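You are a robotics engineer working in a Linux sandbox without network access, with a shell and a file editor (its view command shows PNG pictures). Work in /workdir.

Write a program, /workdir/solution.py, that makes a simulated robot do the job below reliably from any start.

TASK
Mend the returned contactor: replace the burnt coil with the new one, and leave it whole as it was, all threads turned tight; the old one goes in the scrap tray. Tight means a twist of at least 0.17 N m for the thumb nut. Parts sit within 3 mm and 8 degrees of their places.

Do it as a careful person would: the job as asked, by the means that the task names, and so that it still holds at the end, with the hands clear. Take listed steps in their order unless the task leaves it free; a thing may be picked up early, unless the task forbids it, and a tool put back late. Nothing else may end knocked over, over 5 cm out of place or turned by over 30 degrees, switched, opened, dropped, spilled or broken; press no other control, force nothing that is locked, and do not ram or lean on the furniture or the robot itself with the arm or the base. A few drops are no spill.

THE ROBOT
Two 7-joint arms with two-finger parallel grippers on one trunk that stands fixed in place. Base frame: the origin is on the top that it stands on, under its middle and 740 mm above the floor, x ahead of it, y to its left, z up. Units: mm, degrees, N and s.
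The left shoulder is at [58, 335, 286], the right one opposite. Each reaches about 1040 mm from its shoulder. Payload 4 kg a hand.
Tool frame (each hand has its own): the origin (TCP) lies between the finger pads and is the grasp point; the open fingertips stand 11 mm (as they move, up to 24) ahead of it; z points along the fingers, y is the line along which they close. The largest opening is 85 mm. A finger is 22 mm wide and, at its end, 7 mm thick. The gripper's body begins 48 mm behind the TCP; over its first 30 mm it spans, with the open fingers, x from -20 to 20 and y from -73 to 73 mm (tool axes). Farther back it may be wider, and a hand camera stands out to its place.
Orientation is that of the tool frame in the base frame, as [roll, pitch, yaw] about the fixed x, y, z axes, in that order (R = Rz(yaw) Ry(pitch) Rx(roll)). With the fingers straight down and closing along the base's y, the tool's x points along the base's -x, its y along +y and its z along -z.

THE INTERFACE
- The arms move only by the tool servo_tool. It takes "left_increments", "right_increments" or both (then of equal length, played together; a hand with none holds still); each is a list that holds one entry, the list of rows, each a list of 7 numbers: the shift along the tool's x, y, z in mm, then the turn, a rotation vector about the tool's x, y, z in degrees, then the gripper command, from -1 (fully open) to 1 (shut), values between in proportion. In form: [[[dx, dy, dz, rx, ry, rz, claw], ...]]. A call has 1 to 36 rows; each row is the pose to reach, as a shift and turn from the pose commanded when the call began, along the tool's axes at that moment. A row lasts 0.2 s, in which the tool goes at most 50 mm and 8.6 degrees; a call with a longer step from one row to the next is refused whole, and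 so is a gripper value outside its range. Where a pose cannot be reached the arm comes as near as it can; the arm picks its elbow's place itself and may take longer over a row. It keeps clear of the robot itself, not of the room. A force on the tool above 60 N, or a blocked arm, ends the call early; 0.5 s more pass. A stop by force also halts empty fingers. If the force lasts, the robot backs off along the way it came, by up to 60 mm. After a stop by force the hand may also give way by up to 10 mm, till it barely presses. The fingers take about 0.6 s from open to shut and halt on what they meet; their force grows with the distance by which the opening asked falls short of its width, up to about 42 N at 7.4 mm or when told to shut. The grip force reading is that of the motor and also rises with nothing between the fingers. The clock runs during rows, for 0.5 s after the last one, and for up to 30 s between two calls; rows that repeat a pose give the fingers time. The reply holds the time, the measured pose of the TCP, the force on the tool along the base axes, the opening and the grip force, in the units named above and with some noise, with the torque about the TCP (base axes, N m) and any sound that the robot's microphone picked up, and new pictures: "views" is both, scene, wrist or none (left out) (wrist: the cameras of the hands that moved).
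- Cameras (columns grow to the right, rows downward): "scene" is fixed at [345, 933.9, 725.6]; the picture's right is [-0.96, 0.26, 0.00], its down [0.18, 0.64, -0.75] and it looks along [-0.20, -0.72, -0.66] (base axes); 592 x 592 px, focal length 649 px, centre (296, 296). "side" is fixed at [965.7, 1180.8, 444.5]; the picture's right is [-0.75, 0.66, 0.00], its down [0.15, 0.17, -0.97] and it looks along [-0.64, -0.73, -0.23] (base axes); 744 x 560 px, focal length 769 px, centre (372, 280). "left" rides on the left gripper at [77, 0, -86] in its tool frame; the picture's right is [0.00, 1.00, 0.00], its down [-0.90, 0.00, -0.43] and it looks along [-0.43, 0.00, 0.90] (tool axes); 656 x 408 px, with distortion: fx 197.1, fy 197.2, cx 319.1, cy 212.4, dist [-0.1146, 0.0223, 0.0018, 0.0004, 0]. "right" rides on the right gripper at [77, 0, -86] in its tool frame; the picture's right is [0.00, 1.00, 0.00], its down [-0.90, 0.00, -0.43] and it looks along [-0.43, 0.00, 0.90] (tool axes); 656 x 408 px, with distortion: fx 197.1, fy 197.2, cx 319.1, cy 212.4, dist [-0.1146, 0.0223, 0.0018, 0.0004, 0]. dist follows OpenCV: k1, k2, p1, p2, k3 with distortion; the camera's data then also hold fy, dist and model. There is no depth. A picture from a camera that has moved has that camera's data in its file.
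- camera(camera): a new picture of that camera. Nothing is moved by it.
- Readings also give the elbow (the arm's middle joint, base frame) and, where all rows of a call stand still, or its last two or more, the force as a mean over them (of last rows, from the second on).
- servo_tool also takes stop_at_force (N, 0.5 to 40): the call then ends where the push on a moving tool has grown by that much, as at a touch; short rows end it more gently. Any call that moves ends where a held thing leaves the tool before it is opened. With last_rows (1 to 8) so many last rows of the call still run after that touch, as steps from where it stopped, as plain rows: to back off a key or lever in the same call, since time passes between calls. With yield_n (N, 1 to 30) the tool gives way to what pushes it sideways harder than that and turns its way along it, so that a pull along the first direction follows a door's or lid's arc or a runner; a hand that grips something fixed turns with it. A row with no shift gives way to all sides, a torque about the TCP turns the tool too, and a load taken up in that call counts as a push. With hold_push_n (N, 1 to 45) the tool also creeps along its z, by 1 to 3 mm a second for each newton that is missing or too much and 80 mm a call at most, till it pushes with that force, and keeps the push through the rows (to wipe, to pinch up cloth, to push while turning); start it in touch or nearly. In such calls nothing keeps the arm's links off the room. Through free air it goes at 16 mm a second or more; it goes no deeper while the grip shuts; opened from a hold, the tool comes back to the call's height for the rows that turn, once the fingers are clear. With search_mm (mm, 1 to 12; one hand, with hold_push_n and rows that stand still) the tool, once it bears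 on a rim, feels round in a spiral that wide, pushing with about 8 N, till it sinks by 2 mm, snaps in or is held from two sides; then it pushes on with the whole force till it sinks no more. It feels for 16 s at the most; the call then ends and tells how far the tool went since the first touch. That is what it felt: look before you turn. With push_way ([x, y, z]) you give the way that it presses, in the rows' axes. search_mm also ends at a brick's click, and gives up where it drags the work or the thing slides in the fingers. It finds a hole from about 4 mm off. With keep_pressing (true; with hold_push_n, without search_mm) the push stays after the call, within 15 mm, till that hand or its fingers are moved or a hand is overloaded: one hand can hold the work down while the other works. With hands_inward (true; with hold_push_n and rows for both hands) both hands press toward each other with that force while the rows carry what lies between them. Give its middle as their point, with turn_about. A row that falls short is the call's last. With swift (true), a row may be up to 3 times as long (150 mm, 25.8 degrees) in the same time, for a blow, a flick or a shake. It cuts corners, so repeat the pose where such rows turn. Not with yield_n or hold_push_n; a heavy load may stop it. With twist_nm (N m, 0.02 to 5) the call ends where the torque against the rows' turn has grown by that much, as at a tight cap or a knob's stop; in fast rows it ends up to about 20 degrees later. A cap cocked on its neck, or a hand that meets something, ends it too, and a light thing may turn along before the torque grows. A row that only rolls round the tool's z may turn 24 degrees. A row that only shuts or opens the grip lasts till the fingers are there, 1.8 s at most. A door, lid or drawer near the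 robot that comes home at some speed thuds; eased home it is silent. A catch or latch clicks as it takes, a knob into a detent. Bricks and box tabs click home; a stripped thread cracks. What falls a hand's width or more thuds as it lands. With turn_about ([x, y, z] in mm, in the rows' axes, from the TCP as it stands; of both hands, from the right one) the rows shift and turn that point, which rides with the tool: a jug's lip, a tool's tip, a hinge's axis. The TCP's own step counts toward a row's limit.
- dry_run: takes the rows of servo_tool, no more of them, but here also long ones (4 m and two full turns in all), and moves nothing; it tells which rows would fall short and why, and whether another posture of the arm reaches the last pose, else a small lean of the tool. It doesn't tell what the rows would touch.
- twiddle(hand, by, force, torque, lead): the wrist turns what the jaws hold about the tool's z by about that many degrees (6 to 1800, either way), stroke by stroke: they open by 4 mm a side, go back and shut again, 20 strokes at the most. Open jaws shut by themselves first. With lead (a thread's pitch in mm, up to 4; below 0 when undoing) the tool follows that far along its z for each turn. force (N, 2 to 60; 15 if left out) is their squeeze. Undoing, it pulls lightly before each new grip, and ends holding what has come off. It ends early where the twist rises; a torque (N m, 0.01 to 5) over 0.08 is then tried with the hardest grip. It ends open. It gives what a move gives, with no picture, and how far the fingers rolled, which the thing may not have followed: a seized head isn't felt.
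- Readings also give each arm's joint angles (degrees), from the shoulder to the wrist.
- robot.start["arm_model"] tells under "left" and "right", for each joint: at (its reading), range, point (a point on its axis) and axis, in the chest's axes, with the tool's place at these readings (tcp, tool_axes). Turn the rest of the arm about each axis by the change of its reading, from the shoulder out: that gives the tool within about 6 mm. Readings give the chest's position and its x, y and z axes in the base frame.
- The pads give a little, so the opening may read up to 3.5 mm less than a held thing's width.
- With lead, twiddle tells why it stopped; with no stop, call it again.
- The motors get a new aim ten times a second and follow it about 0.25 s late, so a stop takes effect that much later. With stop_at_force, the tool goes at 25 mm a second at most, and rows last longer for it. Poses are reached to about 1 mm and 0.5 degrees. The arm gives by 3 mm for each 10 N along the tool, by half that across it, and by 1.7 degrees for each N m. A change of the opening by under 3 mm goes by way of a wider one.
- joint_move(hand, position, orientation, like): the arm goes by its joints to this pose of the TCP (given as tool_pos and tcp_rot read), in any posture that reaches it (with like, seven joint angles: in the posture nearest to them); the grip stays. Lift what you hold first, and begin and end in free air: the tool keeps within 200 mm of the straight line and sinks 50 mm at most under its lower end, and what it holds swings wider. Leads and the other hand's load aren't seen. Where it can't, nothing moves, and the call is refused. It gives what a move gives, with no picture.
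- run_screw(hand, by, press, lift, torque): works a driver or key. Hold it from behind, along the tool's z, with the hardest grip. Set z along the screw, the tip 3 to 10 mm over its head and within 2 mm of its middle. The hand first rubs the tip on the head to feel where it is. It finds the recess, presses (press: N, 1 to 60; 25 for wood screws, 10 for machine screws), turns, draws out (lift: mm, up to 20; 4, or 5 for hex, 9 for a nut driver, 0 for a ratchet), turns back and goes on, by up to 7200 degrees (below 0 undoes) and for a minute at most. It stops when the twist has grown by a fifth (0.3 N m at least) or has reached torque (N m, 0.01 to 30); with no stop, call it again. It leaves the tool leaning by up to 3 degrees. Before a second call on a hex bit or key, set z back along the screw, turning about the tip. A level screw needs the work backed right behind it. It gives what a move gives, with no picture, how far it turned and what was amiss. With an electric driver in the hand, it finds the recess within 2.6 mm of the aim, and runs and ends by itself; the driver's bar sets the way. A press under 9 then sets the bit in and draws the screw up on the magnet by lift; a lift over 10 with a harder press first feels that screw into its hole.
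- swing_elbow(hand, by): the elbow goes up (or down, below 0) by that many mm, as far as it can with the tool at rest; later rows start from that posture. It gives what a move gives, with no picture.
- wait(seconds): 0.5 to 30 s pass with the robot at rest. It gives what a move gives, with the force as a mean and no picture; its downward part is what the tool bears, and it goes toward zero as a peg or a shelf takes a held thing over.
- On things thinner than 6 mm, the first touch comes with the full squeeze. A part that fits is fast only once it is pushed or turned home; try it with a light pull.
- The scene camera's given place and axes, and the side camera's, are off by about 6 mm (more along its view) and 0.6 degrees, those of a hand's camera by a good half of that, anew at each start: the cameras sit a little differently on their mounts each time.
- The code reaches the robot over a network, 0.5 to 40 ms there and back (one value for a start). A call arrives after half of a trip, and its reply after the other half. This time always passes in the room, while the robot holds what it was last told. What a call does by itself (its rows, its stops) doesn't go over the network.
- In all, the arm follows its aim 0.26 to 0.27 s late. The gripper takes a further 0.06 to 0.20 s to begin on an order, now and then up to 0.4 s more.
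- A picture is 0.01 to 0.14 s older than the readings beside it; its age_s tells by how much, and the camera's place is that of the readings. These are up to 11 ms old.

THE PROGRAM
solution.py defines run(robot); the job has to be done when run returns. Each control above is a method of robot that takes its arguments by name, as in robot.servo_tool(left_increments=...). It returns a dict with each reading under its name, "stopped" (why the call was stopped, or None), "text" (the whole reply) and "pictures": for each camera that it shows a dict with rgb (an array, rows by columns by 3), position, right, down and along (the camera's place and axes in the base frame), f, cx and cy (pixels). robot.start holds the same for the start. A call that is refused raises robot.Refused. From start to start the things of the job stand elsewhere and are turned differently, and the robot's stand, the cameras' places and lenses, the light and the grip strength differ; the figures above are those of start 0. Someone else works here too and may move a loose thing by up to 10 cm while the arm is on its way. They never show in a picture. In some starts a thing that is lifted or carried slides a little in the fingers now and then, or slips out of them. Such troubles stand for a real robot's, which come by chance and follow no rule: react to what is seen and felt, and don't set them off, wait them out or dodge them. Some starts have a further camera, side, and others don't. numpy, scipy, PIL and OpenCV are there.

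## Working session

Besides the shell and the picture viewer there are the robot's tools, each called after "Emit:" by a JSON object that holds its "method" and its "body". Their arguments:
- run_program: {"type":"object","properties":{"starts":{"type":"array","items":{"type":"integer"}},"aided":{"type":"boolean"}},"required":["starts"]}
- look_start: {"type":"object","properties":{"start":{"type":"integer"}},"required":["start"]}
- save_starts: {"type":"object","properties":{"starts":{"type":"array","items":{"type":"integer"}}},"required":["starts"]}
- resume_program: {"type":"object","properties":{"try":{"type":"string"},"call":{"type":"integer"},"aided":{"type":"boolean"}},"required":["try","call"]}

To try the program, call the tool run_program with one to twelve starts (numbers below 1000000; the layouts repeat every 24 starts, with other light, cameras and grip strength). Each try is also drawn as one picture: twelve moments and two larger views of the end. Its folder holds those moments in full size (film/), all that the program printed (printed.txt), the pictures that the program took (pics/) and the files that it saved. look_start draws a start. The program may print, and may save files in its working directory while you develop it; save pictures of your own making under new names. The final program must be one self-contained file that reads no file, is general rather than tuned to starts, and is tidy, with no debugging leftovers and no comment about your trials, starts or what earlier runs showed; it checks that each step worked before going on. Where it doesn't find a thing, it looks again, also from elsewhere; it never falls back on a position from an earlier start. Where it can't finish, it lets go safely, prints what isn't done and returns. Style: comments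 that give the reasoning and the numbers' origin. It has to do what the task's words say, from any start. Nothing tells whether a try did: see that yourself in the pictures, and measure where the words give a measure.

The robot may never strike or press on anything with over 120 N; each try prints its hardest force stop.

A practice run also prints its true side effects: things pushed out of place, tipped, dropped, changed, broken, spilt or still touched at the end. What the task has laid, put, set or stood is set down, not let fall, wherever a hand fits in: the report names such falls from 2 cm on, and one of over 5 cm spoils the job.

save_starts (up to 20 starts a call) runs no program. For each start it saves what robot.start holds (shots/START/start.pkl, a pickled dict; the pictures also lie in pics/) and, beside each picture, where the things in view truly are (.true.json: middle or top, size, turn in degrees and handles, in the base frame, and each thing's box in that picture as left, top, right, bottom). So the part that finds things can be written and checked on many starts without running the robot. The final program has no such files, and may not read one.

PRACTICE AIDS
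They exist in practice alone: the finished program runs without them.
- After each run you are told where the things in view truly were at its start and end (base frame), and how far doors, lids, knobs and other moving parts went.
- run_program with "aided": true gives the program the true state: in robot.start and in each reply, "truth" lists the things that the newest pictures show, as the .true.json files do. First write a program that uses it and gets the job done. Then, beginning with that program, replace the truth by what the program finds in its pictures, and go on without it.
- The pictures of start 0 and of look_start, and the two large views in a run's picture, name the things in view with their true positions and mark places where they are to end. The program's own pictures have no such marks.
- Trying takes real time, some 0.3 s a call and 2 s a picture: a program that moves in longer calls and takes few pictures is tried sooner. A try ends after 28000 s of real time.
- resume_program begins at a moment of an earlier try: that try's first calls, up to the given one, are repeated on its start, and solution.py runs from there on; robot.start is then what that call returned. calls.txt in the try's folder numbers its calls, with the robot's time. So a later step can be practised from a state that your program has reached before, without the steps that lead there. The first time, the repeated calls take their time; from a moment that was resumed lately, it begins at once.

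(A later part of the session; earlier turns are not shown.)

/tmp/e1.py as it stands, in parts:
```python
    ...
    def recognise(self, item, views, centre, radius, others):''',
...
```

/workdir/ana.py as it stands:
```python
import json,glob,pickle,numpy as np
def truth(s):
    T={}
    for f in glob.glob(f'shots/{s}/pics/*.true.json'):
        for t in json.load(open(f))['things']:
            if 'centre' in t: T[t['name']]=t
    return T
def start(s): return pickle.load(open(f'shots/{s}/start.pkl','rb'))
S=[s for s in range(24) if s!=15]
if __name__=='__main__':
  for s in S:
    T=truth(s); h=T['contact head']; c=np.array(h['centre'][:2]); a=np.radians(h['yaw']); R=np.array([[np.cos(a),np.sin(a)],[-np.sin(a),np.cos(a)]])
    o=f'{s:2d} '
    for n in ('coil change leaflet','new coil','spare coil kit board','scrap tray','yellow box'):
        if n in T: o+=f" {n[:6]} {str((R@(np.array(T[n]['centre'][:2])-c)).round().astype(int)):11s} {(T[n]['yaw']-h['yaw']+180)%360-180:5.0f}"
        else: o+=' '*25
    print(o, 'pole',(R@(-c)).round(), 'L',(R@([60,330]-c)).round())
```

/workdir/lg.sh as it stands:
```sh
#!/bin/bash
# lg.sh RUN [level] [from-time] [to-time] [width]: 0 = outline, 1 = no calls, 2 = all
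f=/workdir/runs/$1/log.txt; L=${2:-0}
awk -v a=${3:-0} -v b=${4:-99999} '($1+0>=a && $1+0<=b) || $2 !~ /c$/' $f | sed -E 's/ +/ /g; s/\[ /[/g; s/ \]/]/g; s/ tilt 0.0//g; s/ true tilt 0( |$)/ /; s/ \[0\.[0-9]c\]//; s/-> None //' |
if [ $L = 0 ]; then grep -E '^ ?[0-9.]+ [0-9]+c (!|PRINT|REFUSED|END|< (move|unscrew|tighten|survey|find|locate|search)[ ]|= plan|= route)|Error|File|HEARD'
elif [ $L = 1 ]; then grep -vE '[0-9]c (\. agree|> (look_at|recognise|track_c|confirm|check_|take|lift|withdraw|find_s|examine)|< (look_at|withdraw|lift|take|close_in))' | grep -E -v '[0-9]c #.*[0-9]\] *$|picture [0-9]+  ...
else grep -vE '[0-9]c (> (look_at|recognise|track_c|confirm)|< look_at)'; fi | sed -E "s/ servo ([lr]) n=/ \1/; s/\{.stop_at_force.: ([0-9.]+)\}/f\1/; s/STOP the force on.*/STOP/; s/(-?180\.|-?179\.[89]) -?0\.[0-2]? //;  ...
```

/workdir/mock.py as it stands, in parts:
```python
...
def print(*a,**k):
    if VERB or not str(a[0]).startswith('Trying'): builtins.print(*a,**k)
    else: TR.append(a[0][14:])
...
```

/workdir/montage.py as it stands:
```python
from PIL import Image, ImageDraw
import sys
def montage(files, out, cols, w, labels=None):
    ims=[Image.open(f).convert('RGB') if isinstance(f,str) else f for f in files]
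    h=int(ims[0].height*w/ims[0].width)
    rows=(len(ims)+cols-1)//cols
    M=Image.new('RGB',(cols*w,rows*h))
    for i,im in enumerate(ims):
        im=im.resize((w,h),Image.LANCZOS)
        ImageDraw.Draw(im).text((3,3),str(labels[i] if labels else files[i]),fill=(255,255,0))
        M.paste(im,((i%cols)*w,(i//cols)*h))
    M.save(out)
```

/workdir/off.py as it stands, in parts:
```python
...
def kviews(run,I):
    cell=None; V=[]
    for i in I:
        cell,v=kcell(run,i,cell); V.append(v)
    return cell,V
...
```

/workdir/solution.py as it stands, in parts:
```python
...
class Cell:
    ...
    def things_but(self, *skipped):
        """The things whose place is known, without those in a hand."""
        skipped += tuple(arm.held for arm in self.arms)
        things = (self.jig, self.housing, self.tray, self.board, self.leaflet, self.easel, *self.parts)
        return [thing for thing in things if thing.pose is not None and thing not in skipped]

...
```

View /workdir/runs/036_start42/film.png

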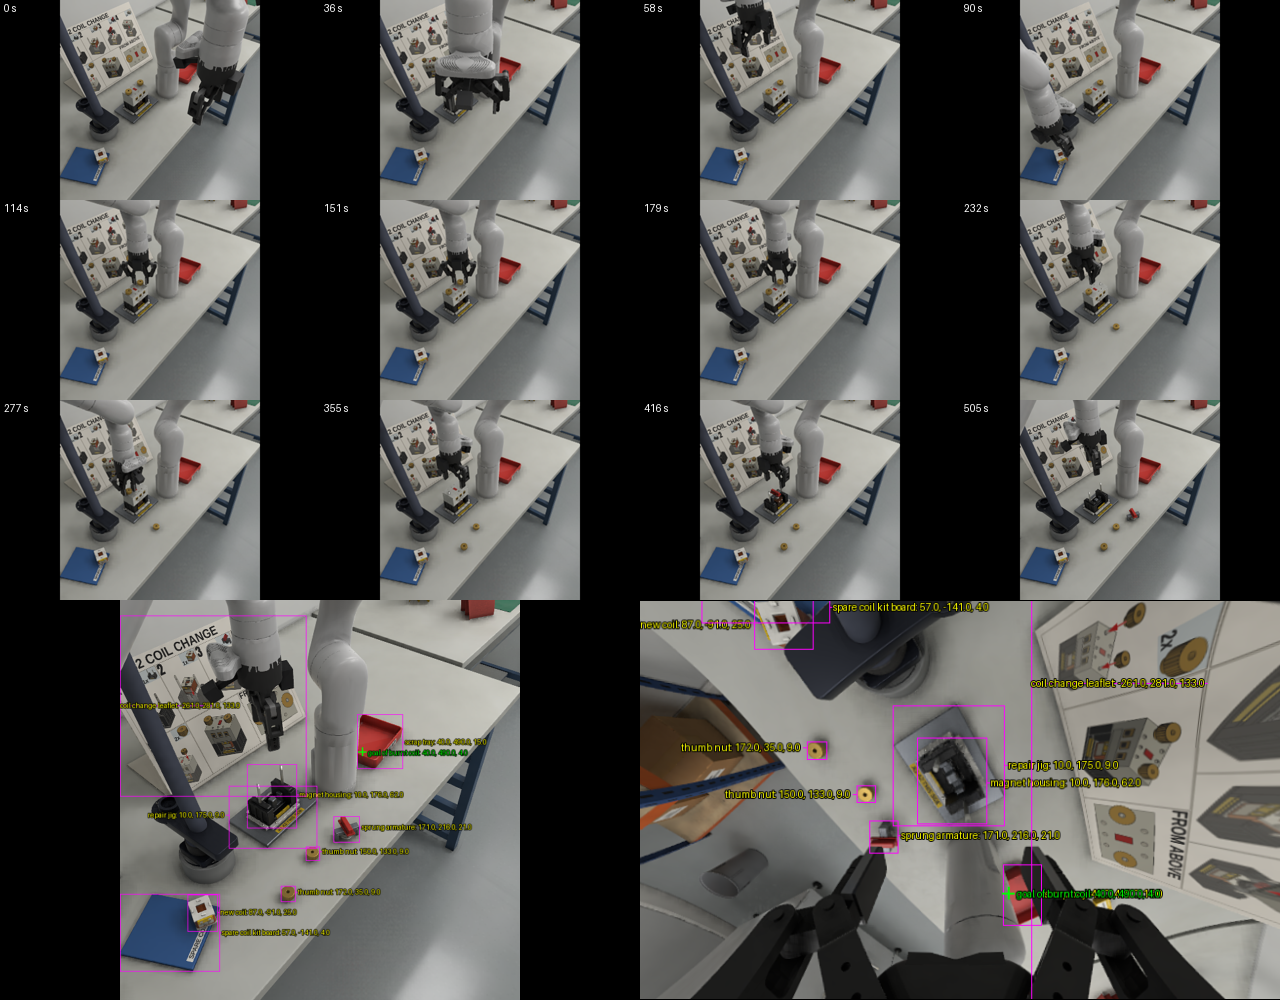

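View /workdir/runs/036_start32/film.png

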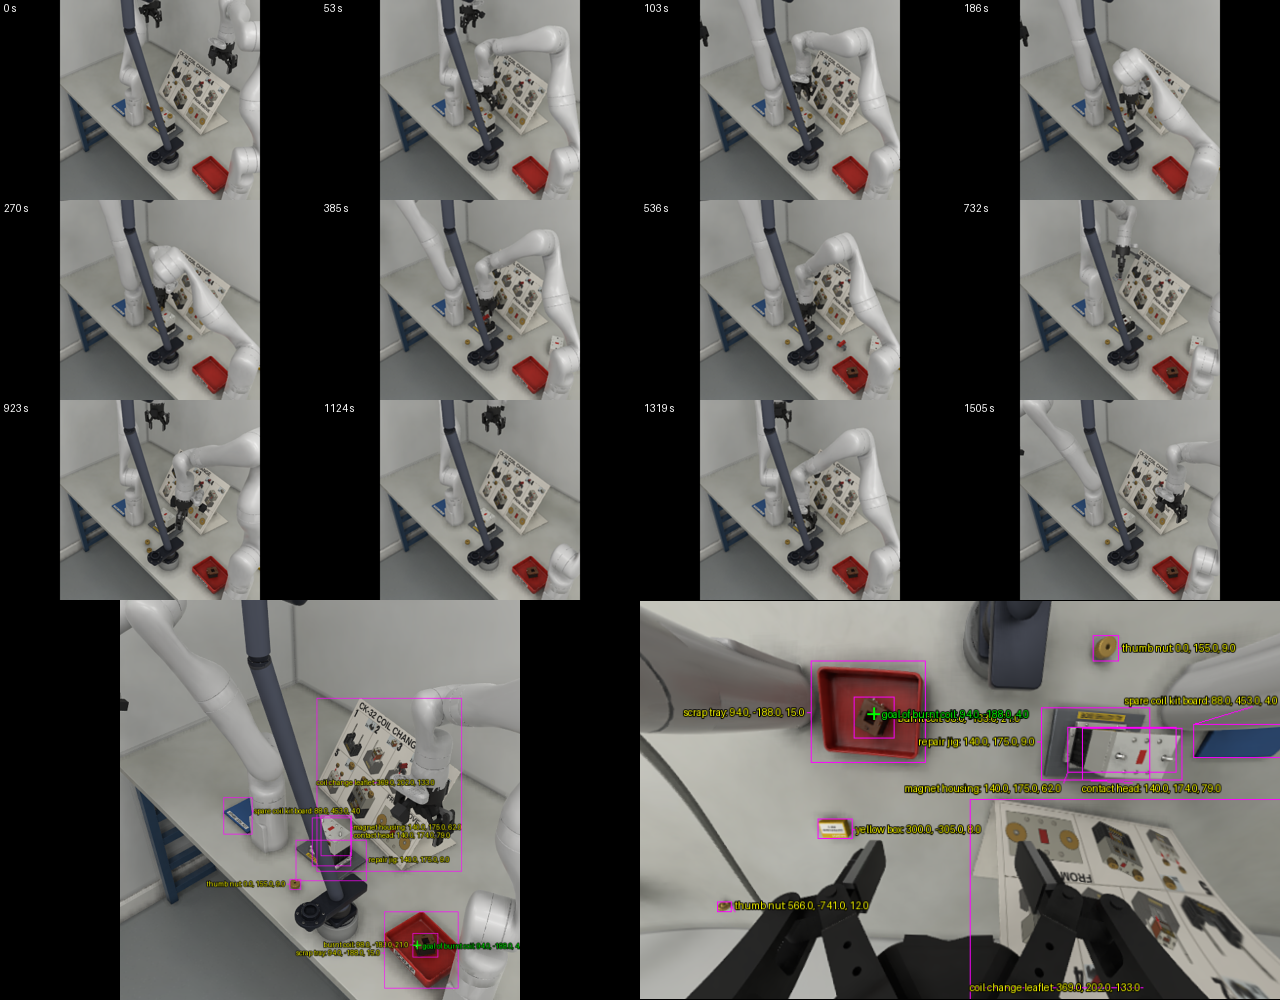

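```bash
cd /workdir && cat > t24.py <<'EOF'
from off import *
import resource, time
run='036_start26'
cell,V=kviews(run,[45,46,47]); p=cell.burnt_coil; p.fitted=None
resource.setrlimit(resource.RLIMIT_AS,(3<<30,3<<30))
t=time.time()
try: print(cell.recognise(p,V,np.array([60.5,-175.6,145.4]),35,cell.things_but(p))[1])
except MemoryError as e: print('MemoryError',e)
print(time.time()-t, resource.getrusage(resource.RUSAGE_SELF).ru_maxrss/1e3,'MB')
EOF
OMP_NUM_THREADS=1 python3 t24.py; ./lg.sh 036_start32 1 997 1500 200 | grep -E 'candidates|examine|look_at' | cut -c1-200 | head -70
```

```text
MemoryError Unable to allocate 624. MiB for an array with shape (21142, 1290, 3) and data type float64
5.024900436401367 2283.704 MB
 997.5 76c < examine -> False thumb nut: c=[135.8 14.9 227.4] yaw 74.8 tilt 118.1 | err [135.8 -140.1 218.4] dyaw -132.2 [1.6c]
1011.9 76c = candidates(thumb nut, views[122, 123, 124], list11, [135.8 14.9 0.], 400) -> 1.73@[297.3 -264.3]/3 1.15@[272.3 -305.7]/103 1.02@[306.2 -298.8]/103 0.36@[106.5 -187.6]/-17 0.08@[-7.8 117.2
1028.9 78c < examine -> False thumb nut: c=[135.8 14.9 227.4] yaw 74.8 tilt 118.1 | err [135.8 -140.1 218.4] dyaw -132.2 [1.4c]
1046.9 82c < examine -> False thumb nut: c=[135.8 14.9 227.4] yaw 74.8 tilt 118.1 | err [135.8 -140.1 218.4] dyaw -132.2 [3.7c]
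1068.8 83c < examine -> False thumb nut: c=[135.8 14.9 227.4] yaw 74.8 tilt 118.1 | err [135.8 -140.1 218.4] dyaw -132.2 [1.5c]
1080.9 84c < examine -> False thumb nut: c=[135.8 14.9 227.4] yaw 74.8 tilt 118.1 | err [135.8 -140.1 218.4] dyaw -132.2 [1.5c]
1101.0 85c = candidates(thumb nut, views[137, 138], list11, [131.9 254.8 0.], 400) -> 1.11@[-155.7 312.8]/7 1.07@[-157.7 313.6]/7 0.92@[-142.2 312.5]/7 0.67@[103.5 180.9]/83 0.48@[147.2 159.]/87 0.45@
1101.0 85c < examine -> False thumb nut: c=[135.8 14.9 227.4] yaw 74.8 tilt 118.1 | err [135.8 -140.1 218.4] dyaw -132.2
1101.0 85c < examine -> False thumb nut: c=[135.8 14.9 227.4] yaw 74.8 tilt 118.1 | err [135.8 -140.1 218.4] dyaw -132.2
1115.4 86c = candidates(thumb nut, views[139, 140], list11, [139.7 -225.1 -0.], 400) -> 2.82@[300.5 -290.9]/87 2.56@[300.3 -291.]/87 0.85@[298.3 -320.5]/-93 0.70@[98.6 -184.]/147 0.65@[93.8 -179.9]/14
1130.9 88c < examine -> False thumb nut: c=[135.8 14.9 227.4] yaw 74.8 tilt 118.1 | err [135.8 -140.1 218.4] dyaw -132.2 [1.5c]
1145.5 88c = candidates(thumb nut, views[144, 145], list11, [-104.2 10.9 -0.], 400) -> 1.83@[295.8 -289.7]/-160 0.95@[148.5 -250.]/83 0.88@[148. -248.5]/83 0.66@[161.9 -137.2]/83 0.29@[24. -239.5]/83 
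1163.5 90c < examine -> False thumb nut: c=[135.8 14.9 227.4] yaw 74.8 tilt 118.1 | err [135.8 -140.1 218.4] dyaw -132.2 [1.7c]
1181.9 92c < examine -> False thumb nut: c=[135.8 14.9 227.4] yaw 74.8 tilt 118.1 | err [135.8 -140.1 218.4] dyaw -132.2 [1.7c]
1197.5 93c = candidates(thumb nut, views[152, 153], list11, [345.6 -101.7 0.], 400) -> 2.24@[304.2 -291.7]/167 1.64@[324.9 -298.7]/-93 0.37@[148.5 -135.]/167 0.27@[76.9 -192.2]/-37 0.26@[113.1 -130.2]
1212.2 94c < examine -> False thumb nut: c=[135.8 14.9 227.4] yaw 74.8 tilt 118.1 | err [135.8 -140.1 218.4] dyaw -132.2 [1.6c]
1229.7 95c = candidates(thumb nut, views[157, 158], list11, [341.7 138.2 0.], 400) -> 0.30@[153. -119.8]/-17 0.29@[92.7 -202.8]/47 0.14@[47. -147.9]/-117 0.13@[44. -178.9]/-117 0.08@[23.1 -214.5]/67 -
1248.2 97c < examine -> False thumb nut: c=[135.8 14.9 227.4] yaw 74.8 tilt 118.1 | err [135.8 -140.1 218.4] dyaw -132.2 [1.8c]
1268.5 98c < examine -> False thumb nut: c=[135.8 14.9 227.4] yaw 74.8 tilt 118.1 | err [135.8 -140.1 218.4] dyaw -132.2 [1.8c]
1286.0 99c = candidates(thumb nut, views[165, 166], list11, [-36.6 181.8 0.], 400) -> 1.34@[134.7 182.2]/-93 1.26@[84.6 145.7]/83 1.25@[85.7 204.4]/83 1.22@[84.6 145.]/83 1.17@[111.6 182.7]/83 0.06@[2
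1302.3 103c < examine -> False thumb nut: c=[135.8 14.9 227.4] yaw 74.8 tilt 118.1 | err [135.8 -140.1 218.4] dyaw -132.2 [3.9c]
1319.4 107c < examine -> False thumb nut: c=[135.8 14.9 227.4] yaw 74.8 tilt 118.1 | err [135.8 -140.1 218.4] dyaw -132.2 [3.9c]
1334.3 111c < examine -> False thumb nut: c=[135.8 14.9 227.4] yaw 74.8 tilt 118.1 | err [135.8 -140.1 218.4] dyaw -132.2 [3.7c]
1354.7 112c = candidates(thumb nut, views[176, 177], list11, [-31.1 -157.6 -0.], 400) -> 1.21@[290.5 -288.3]/-160 1.17@[292.8 -289.]/-160 0.64@[289. -324.6]/-160 0.11@[76.2 -303.6]/147 -0.15@[107.1 -2
1370.2 112c = candidates(thumb nut, views[178, 179], list11, [128.5 464.8 0.], 400) -> 2.43@[-132.4 587.2]/103 2.42@[-155.6 590.8]/103 1.94@[-124. 576.8]/143
1381.5 114c < examine -> False thumb nut: c=[135.8 14.9 227.4] yaw 74.8 tilt 118.1 | err [135.8 -140.1 218.4] dyaw -132.2 [1.8c]
1396.5 116c < examine -> False thumb nut: c=[135.8 14.9 227.4] yaw 74.8 tilt 118.1 | err [135.8 -140.1 218.4] dyaw -132.2 [1.7c]
1416.6 117c < examine -> False thumb nut: c=[135.8 14.9 227.4] yaw 74.8 tilt 118.1 | err [135.8 -140.1 218.4] dyaw -132.2 [1.6c]
1433.8 118c = candidates(thumb nut, views[189, 190], list11, [143.2 -435.1 -0.], 400) -> 2.75@[300.2 -323.6]/87 2.64@[300. -322.5]/87 2.13@[306.6 -301.7]/83 1.82@[300. -291.6]/87 0.20@[134.4 -266.3]/1
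1451.9 119c < examine -> False thumb nut: c=[135.8 14.9 227.4] yaw 74.8 tilt 118.1 | err [135.8 -140.1 218.4] dyaw -132.2 [1.6c]
1466.2 120c = candidates(thumb nut, views[194, 195], list11, [529.2 -203.7 0.], 400) -> 4.03@[304.9 -317.8]/87 4.01@[325.6 -292.]/-93 3.84@[303.2 -318.4]/87 3.41@[306.5 -285.9]/-160 0.23@[143.2 -257.7
1474.9 120c = candidates(thumb nut, views[196, 197], list11, [521.8 246.2 0.], 400) -> 0.40@[159.8 -132.6]/-97 0.08@[162.6 209.9]/-117 -0.58@[159.7 -131.5]/-77
1494.4 122c < examine -> False thumb nut: c=[135.8 14.9 227.4] yaw 74.8 tilt 118.1 | err [135.8 -140.1 218.4] dyaw -132.2 [1.8c]
```

```bash
cd /workdir && ls && wc -l src/*.py && cat build.py && cat src/a_head.py src/b_models.py
```

```text
__pycache__
ana.py
build.py
devlib.py
dry.pkl
e1.py
e2.py
ed.py
explore_full.py
gmap.py
lg.sh
m1.txt
m2.txt
mm.py
mock.py
montage.py
off.py
pics
runs
shots
solution.py
src
src_bak1
src_bak2
src_bak3
src_bak4
start0
sv.py
t1.py
t10.py
t11.py
t12.py
t13.py
t14.py
t15.py
t16.py
t17.py
t18.py
t19.py
t2.py
t20.py
t21.py
t22.py
t23.py
t24.py
t25.py
t3.py
t4.py
t5.py
t6.py
t7.py
t8.py
t9.py
t_overlay.py
vt.py
    88 src/a_head.py
   193 src/b_models.py
   298 src/c_vision.py
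   430 src/d_arm.py
   482 src/e_cell.py
   734 src/f_job.py
    18 src/x_drop.py
    21 src/x_dry.py
    30 src/x_play.py
    39 src/x_resume.py
    34 src/x_tight.py
    14 src/x_tight2.py
    18 src/x_tight3.py
   216 src/z_dev.py
  2615 total
import sys
parts=['a_head','b_models','c_vision','d_arm','e_cell','f_job']
src=''.join(open(f'/workdir/src/{p}.py').read() for p in parts)
if len(sys.argv)>1 and sys.argv[1]=='dev':
    src+='\n\nDEV='+repr(dict(a.split('=',1) for a in sys.argv[2:]))+'\n'+open('/workdir/src/z_dev.py').read()
compile(src,'solution.py','exec')
open('/workdir/solution.py','w').write(src)
print(len(src.splitlines()),'lines')
import contextlib
import copy
import functools
import heapq
import itertools
import re
from collections import namedtuple

import cv2
import numpy as np
from scipy.spatial import ConvexHull
from scipy.spatial.transform import Rotation

# ---------------------------------------------------------------------------
# Geometry. Millimetres and degrees throughout; a pose is a 4x4 matrix.
# ---------------------------------------------------------------------------

X, Y, Z = np.eye(3)


def norm(v):
    return np.linalg.norm(v, axis=-1)


def unit(v):
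    v = np.asarray(v, float)
    return v / (norm(v)[..., None] + 1e-12)


def wrap(angle):
    return (angle + 180.0) % 360.0 - 180.0


def angle_between(a, b):
    return np.degrees(np.arccos(np.clip(np.sum(unit(a) * unit(b), axis=-1), -1, 1)))


def bearing(v):
    return np.degrees(np.arctan2(v[..., 1], v[..., 0]))


def rot(vector):
    return cv2.Rodrigues(np.radians(np.asarray(vector, float)))[0]


def rotvec(R):
    return Rotation.from_matrix(R).as_rotvec(degrees=True)


def swing(a, b):
    """The shortest rotation that takes the direction a to b."""
    axis = np.cross(a, b)
    if norm(axis) < 1e-9:
        axis = np.cross(a, X if abs(a[0]) < 0.9 else Y)
    return rot(unit(axis) * angle_between(a, b))


def frame(place=(0, 0, 0), R=None):
    T = np.eye(4)
    T[:3, 3] = place
    if R is not None:
        T[:3, :3] = R
    return T


def inv(T):
    return frame(-T[:3, :3].T @ T[:3, 3], T[:3, :3].T)


def apply(T, points):
    return np.asarray(points, float) @ T[:3, :3].T + T[:3, 3]


def shifted(T, shift):
    return frame(shift) @ T


def turned(T, vector, about):
    R = rot(vector)
    return frame(about - R @ about, R) @ T


def part_of(T, share):
    return frame(T[:3, 3] * share, rot(rotvec(T[:3, :3]) * share))


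def tilt_of(T):
    return angle_between(T[:3, 2], Z)


# ---------------------------------------------------------------------------
# What the things look like: boxes and discs of a few materials.
# ---------------------------------------------------------------------------

# Mean and spread of each material's colour, measured against the bench top:
# log brightness, red minus green, yellow minus blue (see View.colour).
COLOURS = {
    'bench': ((0.02, 0.00, 0.00), (0.17, 0.015, 0.022)),
    'shade': ((-0.45, 0.00, 0.00), (0.30, 0.020, 0.030)),
    'grey': ((-0.08, 0.00, 0.00), (0.28, 0.015, 0.022)),
    'white': ((0.05, 0.01, 0.00), (0.25, 0.020, 0.028)),
    'metal': ((-0.25, 0.00, 0.00), (0.35, 0.018, 0.025)),
    'print': ((-0.45, 0.00, 0.00), (0.40, 0.030, 0.040)),
    'steel': ((-0.70, -0.02, -0.06), (0.40, 0.022, 0.032)),
    'slate': ((-0.45, -0.03, -0.08), (0.30, 0.018, 0.030)),
    'black': ((-1.35, 0.00, 0.00), (0.40, 0.035, 0.045)),
    'soot': ((-1.40, 0.08, 0.07), (0.35, 0.060, 0.060)),
    'hole': ((-1.10, 0.15, 0.20), (0.50, 0.200, 0.250)),
    'brass': ((-0.20, 0.18, 0.50), (0.40, 0.050, 0.120)),
    'yellow': ((-0.25, 0.12, 0.52), (0.30, 0.050, 0.160)),
    'copper': ((-0.70, 0.45, 0.42), (0.35, 0.150, 0.130)),
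    'brown': ((-0.80, 0.27, 0.22), (0.35, 0.090, 0.080)),
    'red': ((-0.70, 0.80, 0.42), (0.42, 0.230, 0.130)),
    'blue': ((-0.50, -0.27, -0.56), (0.22, 0.070, 0.110)),
}
MATERIALS = list(COLOURS)
MEAN, SPREAD = (np.array([COLOURS[m][k] for m in MATERIALS], np.float32) for k in (0, 1))
CORNERS = np.array(list(itertools.product((-1, 1), repeat=3)), float)


def box(material, x, y, z, mirror=''):
    """Ranges are (from, to), or a full width about zero. Mirrored copies by axis name."""
    lo, hi = np.array([(-r / 2, r / 2) if np.isscalar(r) else r for r in (x, y, z)], float).T
    signs = itertools.product(*[(1, -1) if axis in mirror else (1,) for axis in 'xyz'])
    return [(material, False, (lo + hi) / 2 * s, (hi - lo) / 2) for s in signs]


def disc(material, x, y, diameter, z, mirror=''):
    r = diameter / 2
    return [(material, True, mid, half)
            for _, _, mid, half in box(material, (x - r, x + r), (y - r, y + r), z, mirror)]


class Shape:
    def __init__(self, *groups):
        self.solids = [solid for group in groups for solid in group]
        self.material = np.array([MATERIALS.index(s[0]) for s in self.solids])
        self.round, self.mid, self.half = (np.array([s[k] for s in self.solids]) for k in (1, 2, 3))
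        turn = np.radians(np.arange(0, 360, 15))
        rims = np.vstack([np.c_[np.cos(turn), np.sin(turn), np.full(len(turn), z)] for z in (-1, 1)])
        points = np.vstack([mid + half * (rims if is_round else CORNERS)
                            for _, is_round, mid, half in self.solids])
        self.hull = points[ConvexHull(points).vertices]
        self.centre = (points.min(0) + points.max(0)) / 2
        self.size = np.ptp(points, axis=0)
        self.radius = norm(points - self.centre).max()
        self.balance = np.average(self.mid, axis=0, weights=self.half.prod(1))    # about its centre of mass

    def at(self, place):
        """The solids, moved, to build a larger shape from."""
        return [(m, is_round, mid + place, half) for m, is_round, mid, half in self.solids]

    def cast(self, eye, rays):
        """For each ray: the distance to the surface, the solid, and the axis of the face met."""
        o = (np.asarray(eye).reshape(1, -1, 3) - self.mid[:, None]).astype(np.float32)
        d = np.where(np.abs(rays) < 1e-7, 1e-7, rays).astype(np.float32)
        half = self.half.astype(np.float32)
        near, far = [], []
        for k in range(3):
            middle, width = -o[..., k] / d[:, k], half[:, k, None] / np.abs(d[:, k])
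            near.append(middle - width)
            far.append(middle + width)
        for i in np.flatnonzero(self.round):
            a = d[:, 0] ** 2 + d[:, 1] ** 2
            middle = -(o[i, :, 0] * d[:, 0] + o[i, :, 1] * d[:, 1]) / a
            miss = (o[i, :, 0] * d[:, 1] - o[i, :, 1] * d[:, 0]) ** 2 / a
            chord = (half[i, 0] ** 2 - miss) / a
            width = np.sign(chord) * np.sqrt(np.abs(chord))
            near[0][i] = near[1][i] = middle - width
            far[0][i] = far[1][i] = middle + width
        enter = np.maximum(np.maximum(near[0], near[1]), near[2])
        leave = np.minimum(np.minimum(far[0], far[1]), far[2])
        enter[(enter > leave) | (enter < 0)] = np.inf
        solid, ray = enter.argmin(0), np.arange(len(d))
        return enter[solid, ray], solid, np.argmax([n[solid, ray] for n in near], axis=0)

    def outline(self, eye, spacing):
        """Points on all edges, with their directions and solids. Some will be hidden."""
        parts = []

        def line(i, mid, half):
            n = int(2 * norm(half) / spacing + 0.3)
            t = (2 * np.arange(n) + 1)[:, None] / max(n, 1) - 1
            parts.append(np.c_[mid + 0.9 * t * half, np.tile(unit(half), (n, 1)), np.full(n, i)])

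        for i, (_, is_round, mid, half) in enumerate(self.solids):
            facing = np.where(eye > mid, 1.0, -1.0)
            # A printed patch has no thickness to speak of: only its near face counts.
            ends = [(facing[k],) if half[k] < 0.3 else (-1, 1) for k in range(3)]
            if is_round:
                turn = np.linspace(0, 2 * np.pi, max(6, int(2 * np.pi * half[0] / spacing)), endpoint=False)
                out = np.c_[np.cos(turn), np.sin(turn), 0 * turn]
                for end in ends[2]:
                    parts.append(np.c_[mid + (out + end * Z) * half, np.cross(Z, out), np.full(len(out), i)])
                toward = (eye - mid) * (1, 1, 0)
                aside = np.degrees(np.arccos(min(1.0, half[0] / (norm(toward) + 1e-9))))
                for side in (-1, 1):
                    line(i, mid + half[0] * rot(side * aside * Z) @ unit(toward), half * Z)
            else:
                for k in range(3):
                    for corner in itertools.product(*[(0,) if j == k else ends[j] for j in range(3)]):
                        line(i, mid + half * corner, half * np.eye(3)[k])
        table = np.vstack(parts)
        return table[:, :3], table[:, 3:6], table[:, 6].astype(int)

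    def distance(self, points):
        """From points in the shape's frame to its surface; below zero inside."""
        d = np.abs(points[..., None, :] - self.mid)
        gap = d - self.half
        gap[..., self.round, 0] = norm(d[..., self.round, :2]) - self.half[self.round, 0]
        gap[..., self.round, 1] = -np.inf
        return (norm(np.maximum(gap, 0)) + np.minimum(gap.max(-1), 0)).min(-1)


def coil(flange, winding, terminal, *label):
    return Shape(box(flange, 36, 42, (0, 3)), box(winding, 34, 40, (3, 28)), box(flange, 36, 42, (28, 31)),
                 box('hole', 15.2, 15.2, (-0.05, 31.05)), box(terminal, 27, (-24, -20), (20, 30)), *label)


# Measured in close pictures. Each part's origin is the middle of its underside, x runs along
# the contactor, and -y is its front, where the jig's label asks for the coil's terminals.
JIG = Shape(box('slate', 160, 110, (0, 10)), box('yellow', 84, (-53, -42), (10, 10.4)),
            box('metal', 88, (29, 37.5), (10, 17), 'y'), box('metal', (44.7, 53.5), 56, (10, 17), 'x'))
HOUSING = Shape(box('black', 88, 56, (10, 15)), box('black', (27, 44), 56, (15, 56), 'x'),
                box('black', (27, 40.4), 49, (56, 63), 'x'), disc('metal', 34, 0, 6, (63, 114), 'x'),
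                box('yellow', 42, (-27.5, -23), (15, 20)), box('steel', 51.4, 14, (15, 25)),
                box('steel', 13, 14, (25, 45)), box('steel', (19.5, 25.7), 14, (25, 45), 'x'))
NEW_COIL = coil('white', 'copper', 'yellow', box('grey', 27, (-20.2, -20), (5, 20)))
BURNT_COIL = coil('brown', 'soot', 'brown')
ARMATURE = Shape(box('steel', 51.4, 14, (19.5, 27)), box('steel', (19.5, 25.7), 14, (0, 19.5), 'x'),
                 box('steel', 13, 14, (0, 19.5)), disc('print', 0, 0, 24, (6.5, 19.5)),
                 box('red', 17, 45.6, (27, 32)), box('red', 10.2, 39.6, (32, 42.2)))
HEAD = Shape(box('grey', 88, 56, (38, 46)), box('grey', 88, (25, 28), (0, 38), 'y'),
             box('grey', (41, 44), 50, (0, 38), 'x'), box('shade', 82, 50, (1, 38)),
             box('red', 10, 18, (46, 46.2)), disc('hole', 34, 0, 7.5, (46, 46.05), 'x'),
             box('brass', (15, 29), (27.9, 28.05), (20.5, 34), 'xy'), box('brass', 14, (27.9, 28.05), (20.5, 34), 'y'),
             box('hole', (17.7, 26.3), (28, 28.1), (22, 30), 'xy'), box('hole', 8.6, (28, 28.1), (22, 30), 'y'),
             box('print', 46, (27.9, 28.05), (3, 15), 'y'))
NUT = Shape(disc('brass', 0, 0, 14, (0, 6)), disc('brass', 0, 0, 24.7, (6, 17)),
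            disc('hole', 0, 0, 6.4, (-0.05, 17.05)))
TRAY = Shape(box('red', 150, 120, (0, 4)), box('red', 150, (56, 60), (4, 30), 'y'),
             box('red', (71, 75), 112, (4, 30), 'x'))
BOARD = Shape(box('blue', 120, 130, (0, 8)))
# The leaflet leans back on a stand. Its frame lies in the sheet; the patches are its drawings.
LEAFLET = Shape(box('white', 420, (0, 297), (-3, 0)), box('grey', (56, 189), (24, 108), (0, 0.1)),
                disc('brass', 73, 66, 37, (0, 0.2)), disc('brass', 171, 66, 37, (0, 0.2)),
                box('red', (114.5, 129.5), (52, 80), (0, 0.2)), box('black', (-72, 17), (20, 62), (0, 0.1)),
                disc('brass', -54, 119, 21, (0, 0.2)), disc('brass', -6, 101, 21, (0, 0.2)),
                disc('brass', -120, 127, 23, (0, 0.2)), box('black', (-194, -120), (155, 195), (0, 0.1)))
LEAFLET_PANEL = Shape(LEAFLET.solids[1:5])
LEAFLET_LEAN = rot(62 * X)
LEAFLET_STAND = Shape(box('grey', 420, (70, 200), (0, 125)), box('grey', 420, (135, 200), (125, 250)))
# The bench stands in a corner, with another one at its right. Plain walls give a camera nothing
# to hold on to, so the arms keep within these bounds round the jig, which include all of the work.
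BOUNDS = Shape(box('grey', 3000, (535, 700), (0, 1500)), box('grey', (-950, -775), 3000, (0, 1500)),
               box('grey', (1080, 1250), 3000, (0, 400)))
# The pads of the open gripper in the tool frame, as a calibrated hand camera shows them.
PADS = Shape(box('print', (-11.8, 12), (43.5, 49.1), (-26.5, 11.6), 'y'))


def fingertip(opening):
    """How far the fingertips stand ahead of the TCP: they swing on links 57 mm long."""
    return min(24.0, np.sqrt(57.15 ** 2 - (opening / 2 - 5.1) ** 2) - 32.2)


def finger_shape(opening):
    """The gripper as its own camera sees it, a little too large, to tell what it hides."""
    inner, tip = opening / 2, fingertip(opening)
    return Shape(box('black', 25, (inner - 1, inner + 9), (tip - 45, tip + 1.5), 'y'),
                 box('black', 24, (inner + 9, inner + 18), (tip - 45, tip - 4), 'y'),
                 box('black', 42, (0.6 * inner - 2, inner + 40), (-70, tip - 38), 'y'),
                 box('black', 50, 170, (-110, -46)))


class Thing:
    def __init__(self, name, shape, pose=None):
        self.name, self.shape, self.pose = name, shape, pose

    @property
    def centre(self):
        return apply(self.pose, self.shape.centre)
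```

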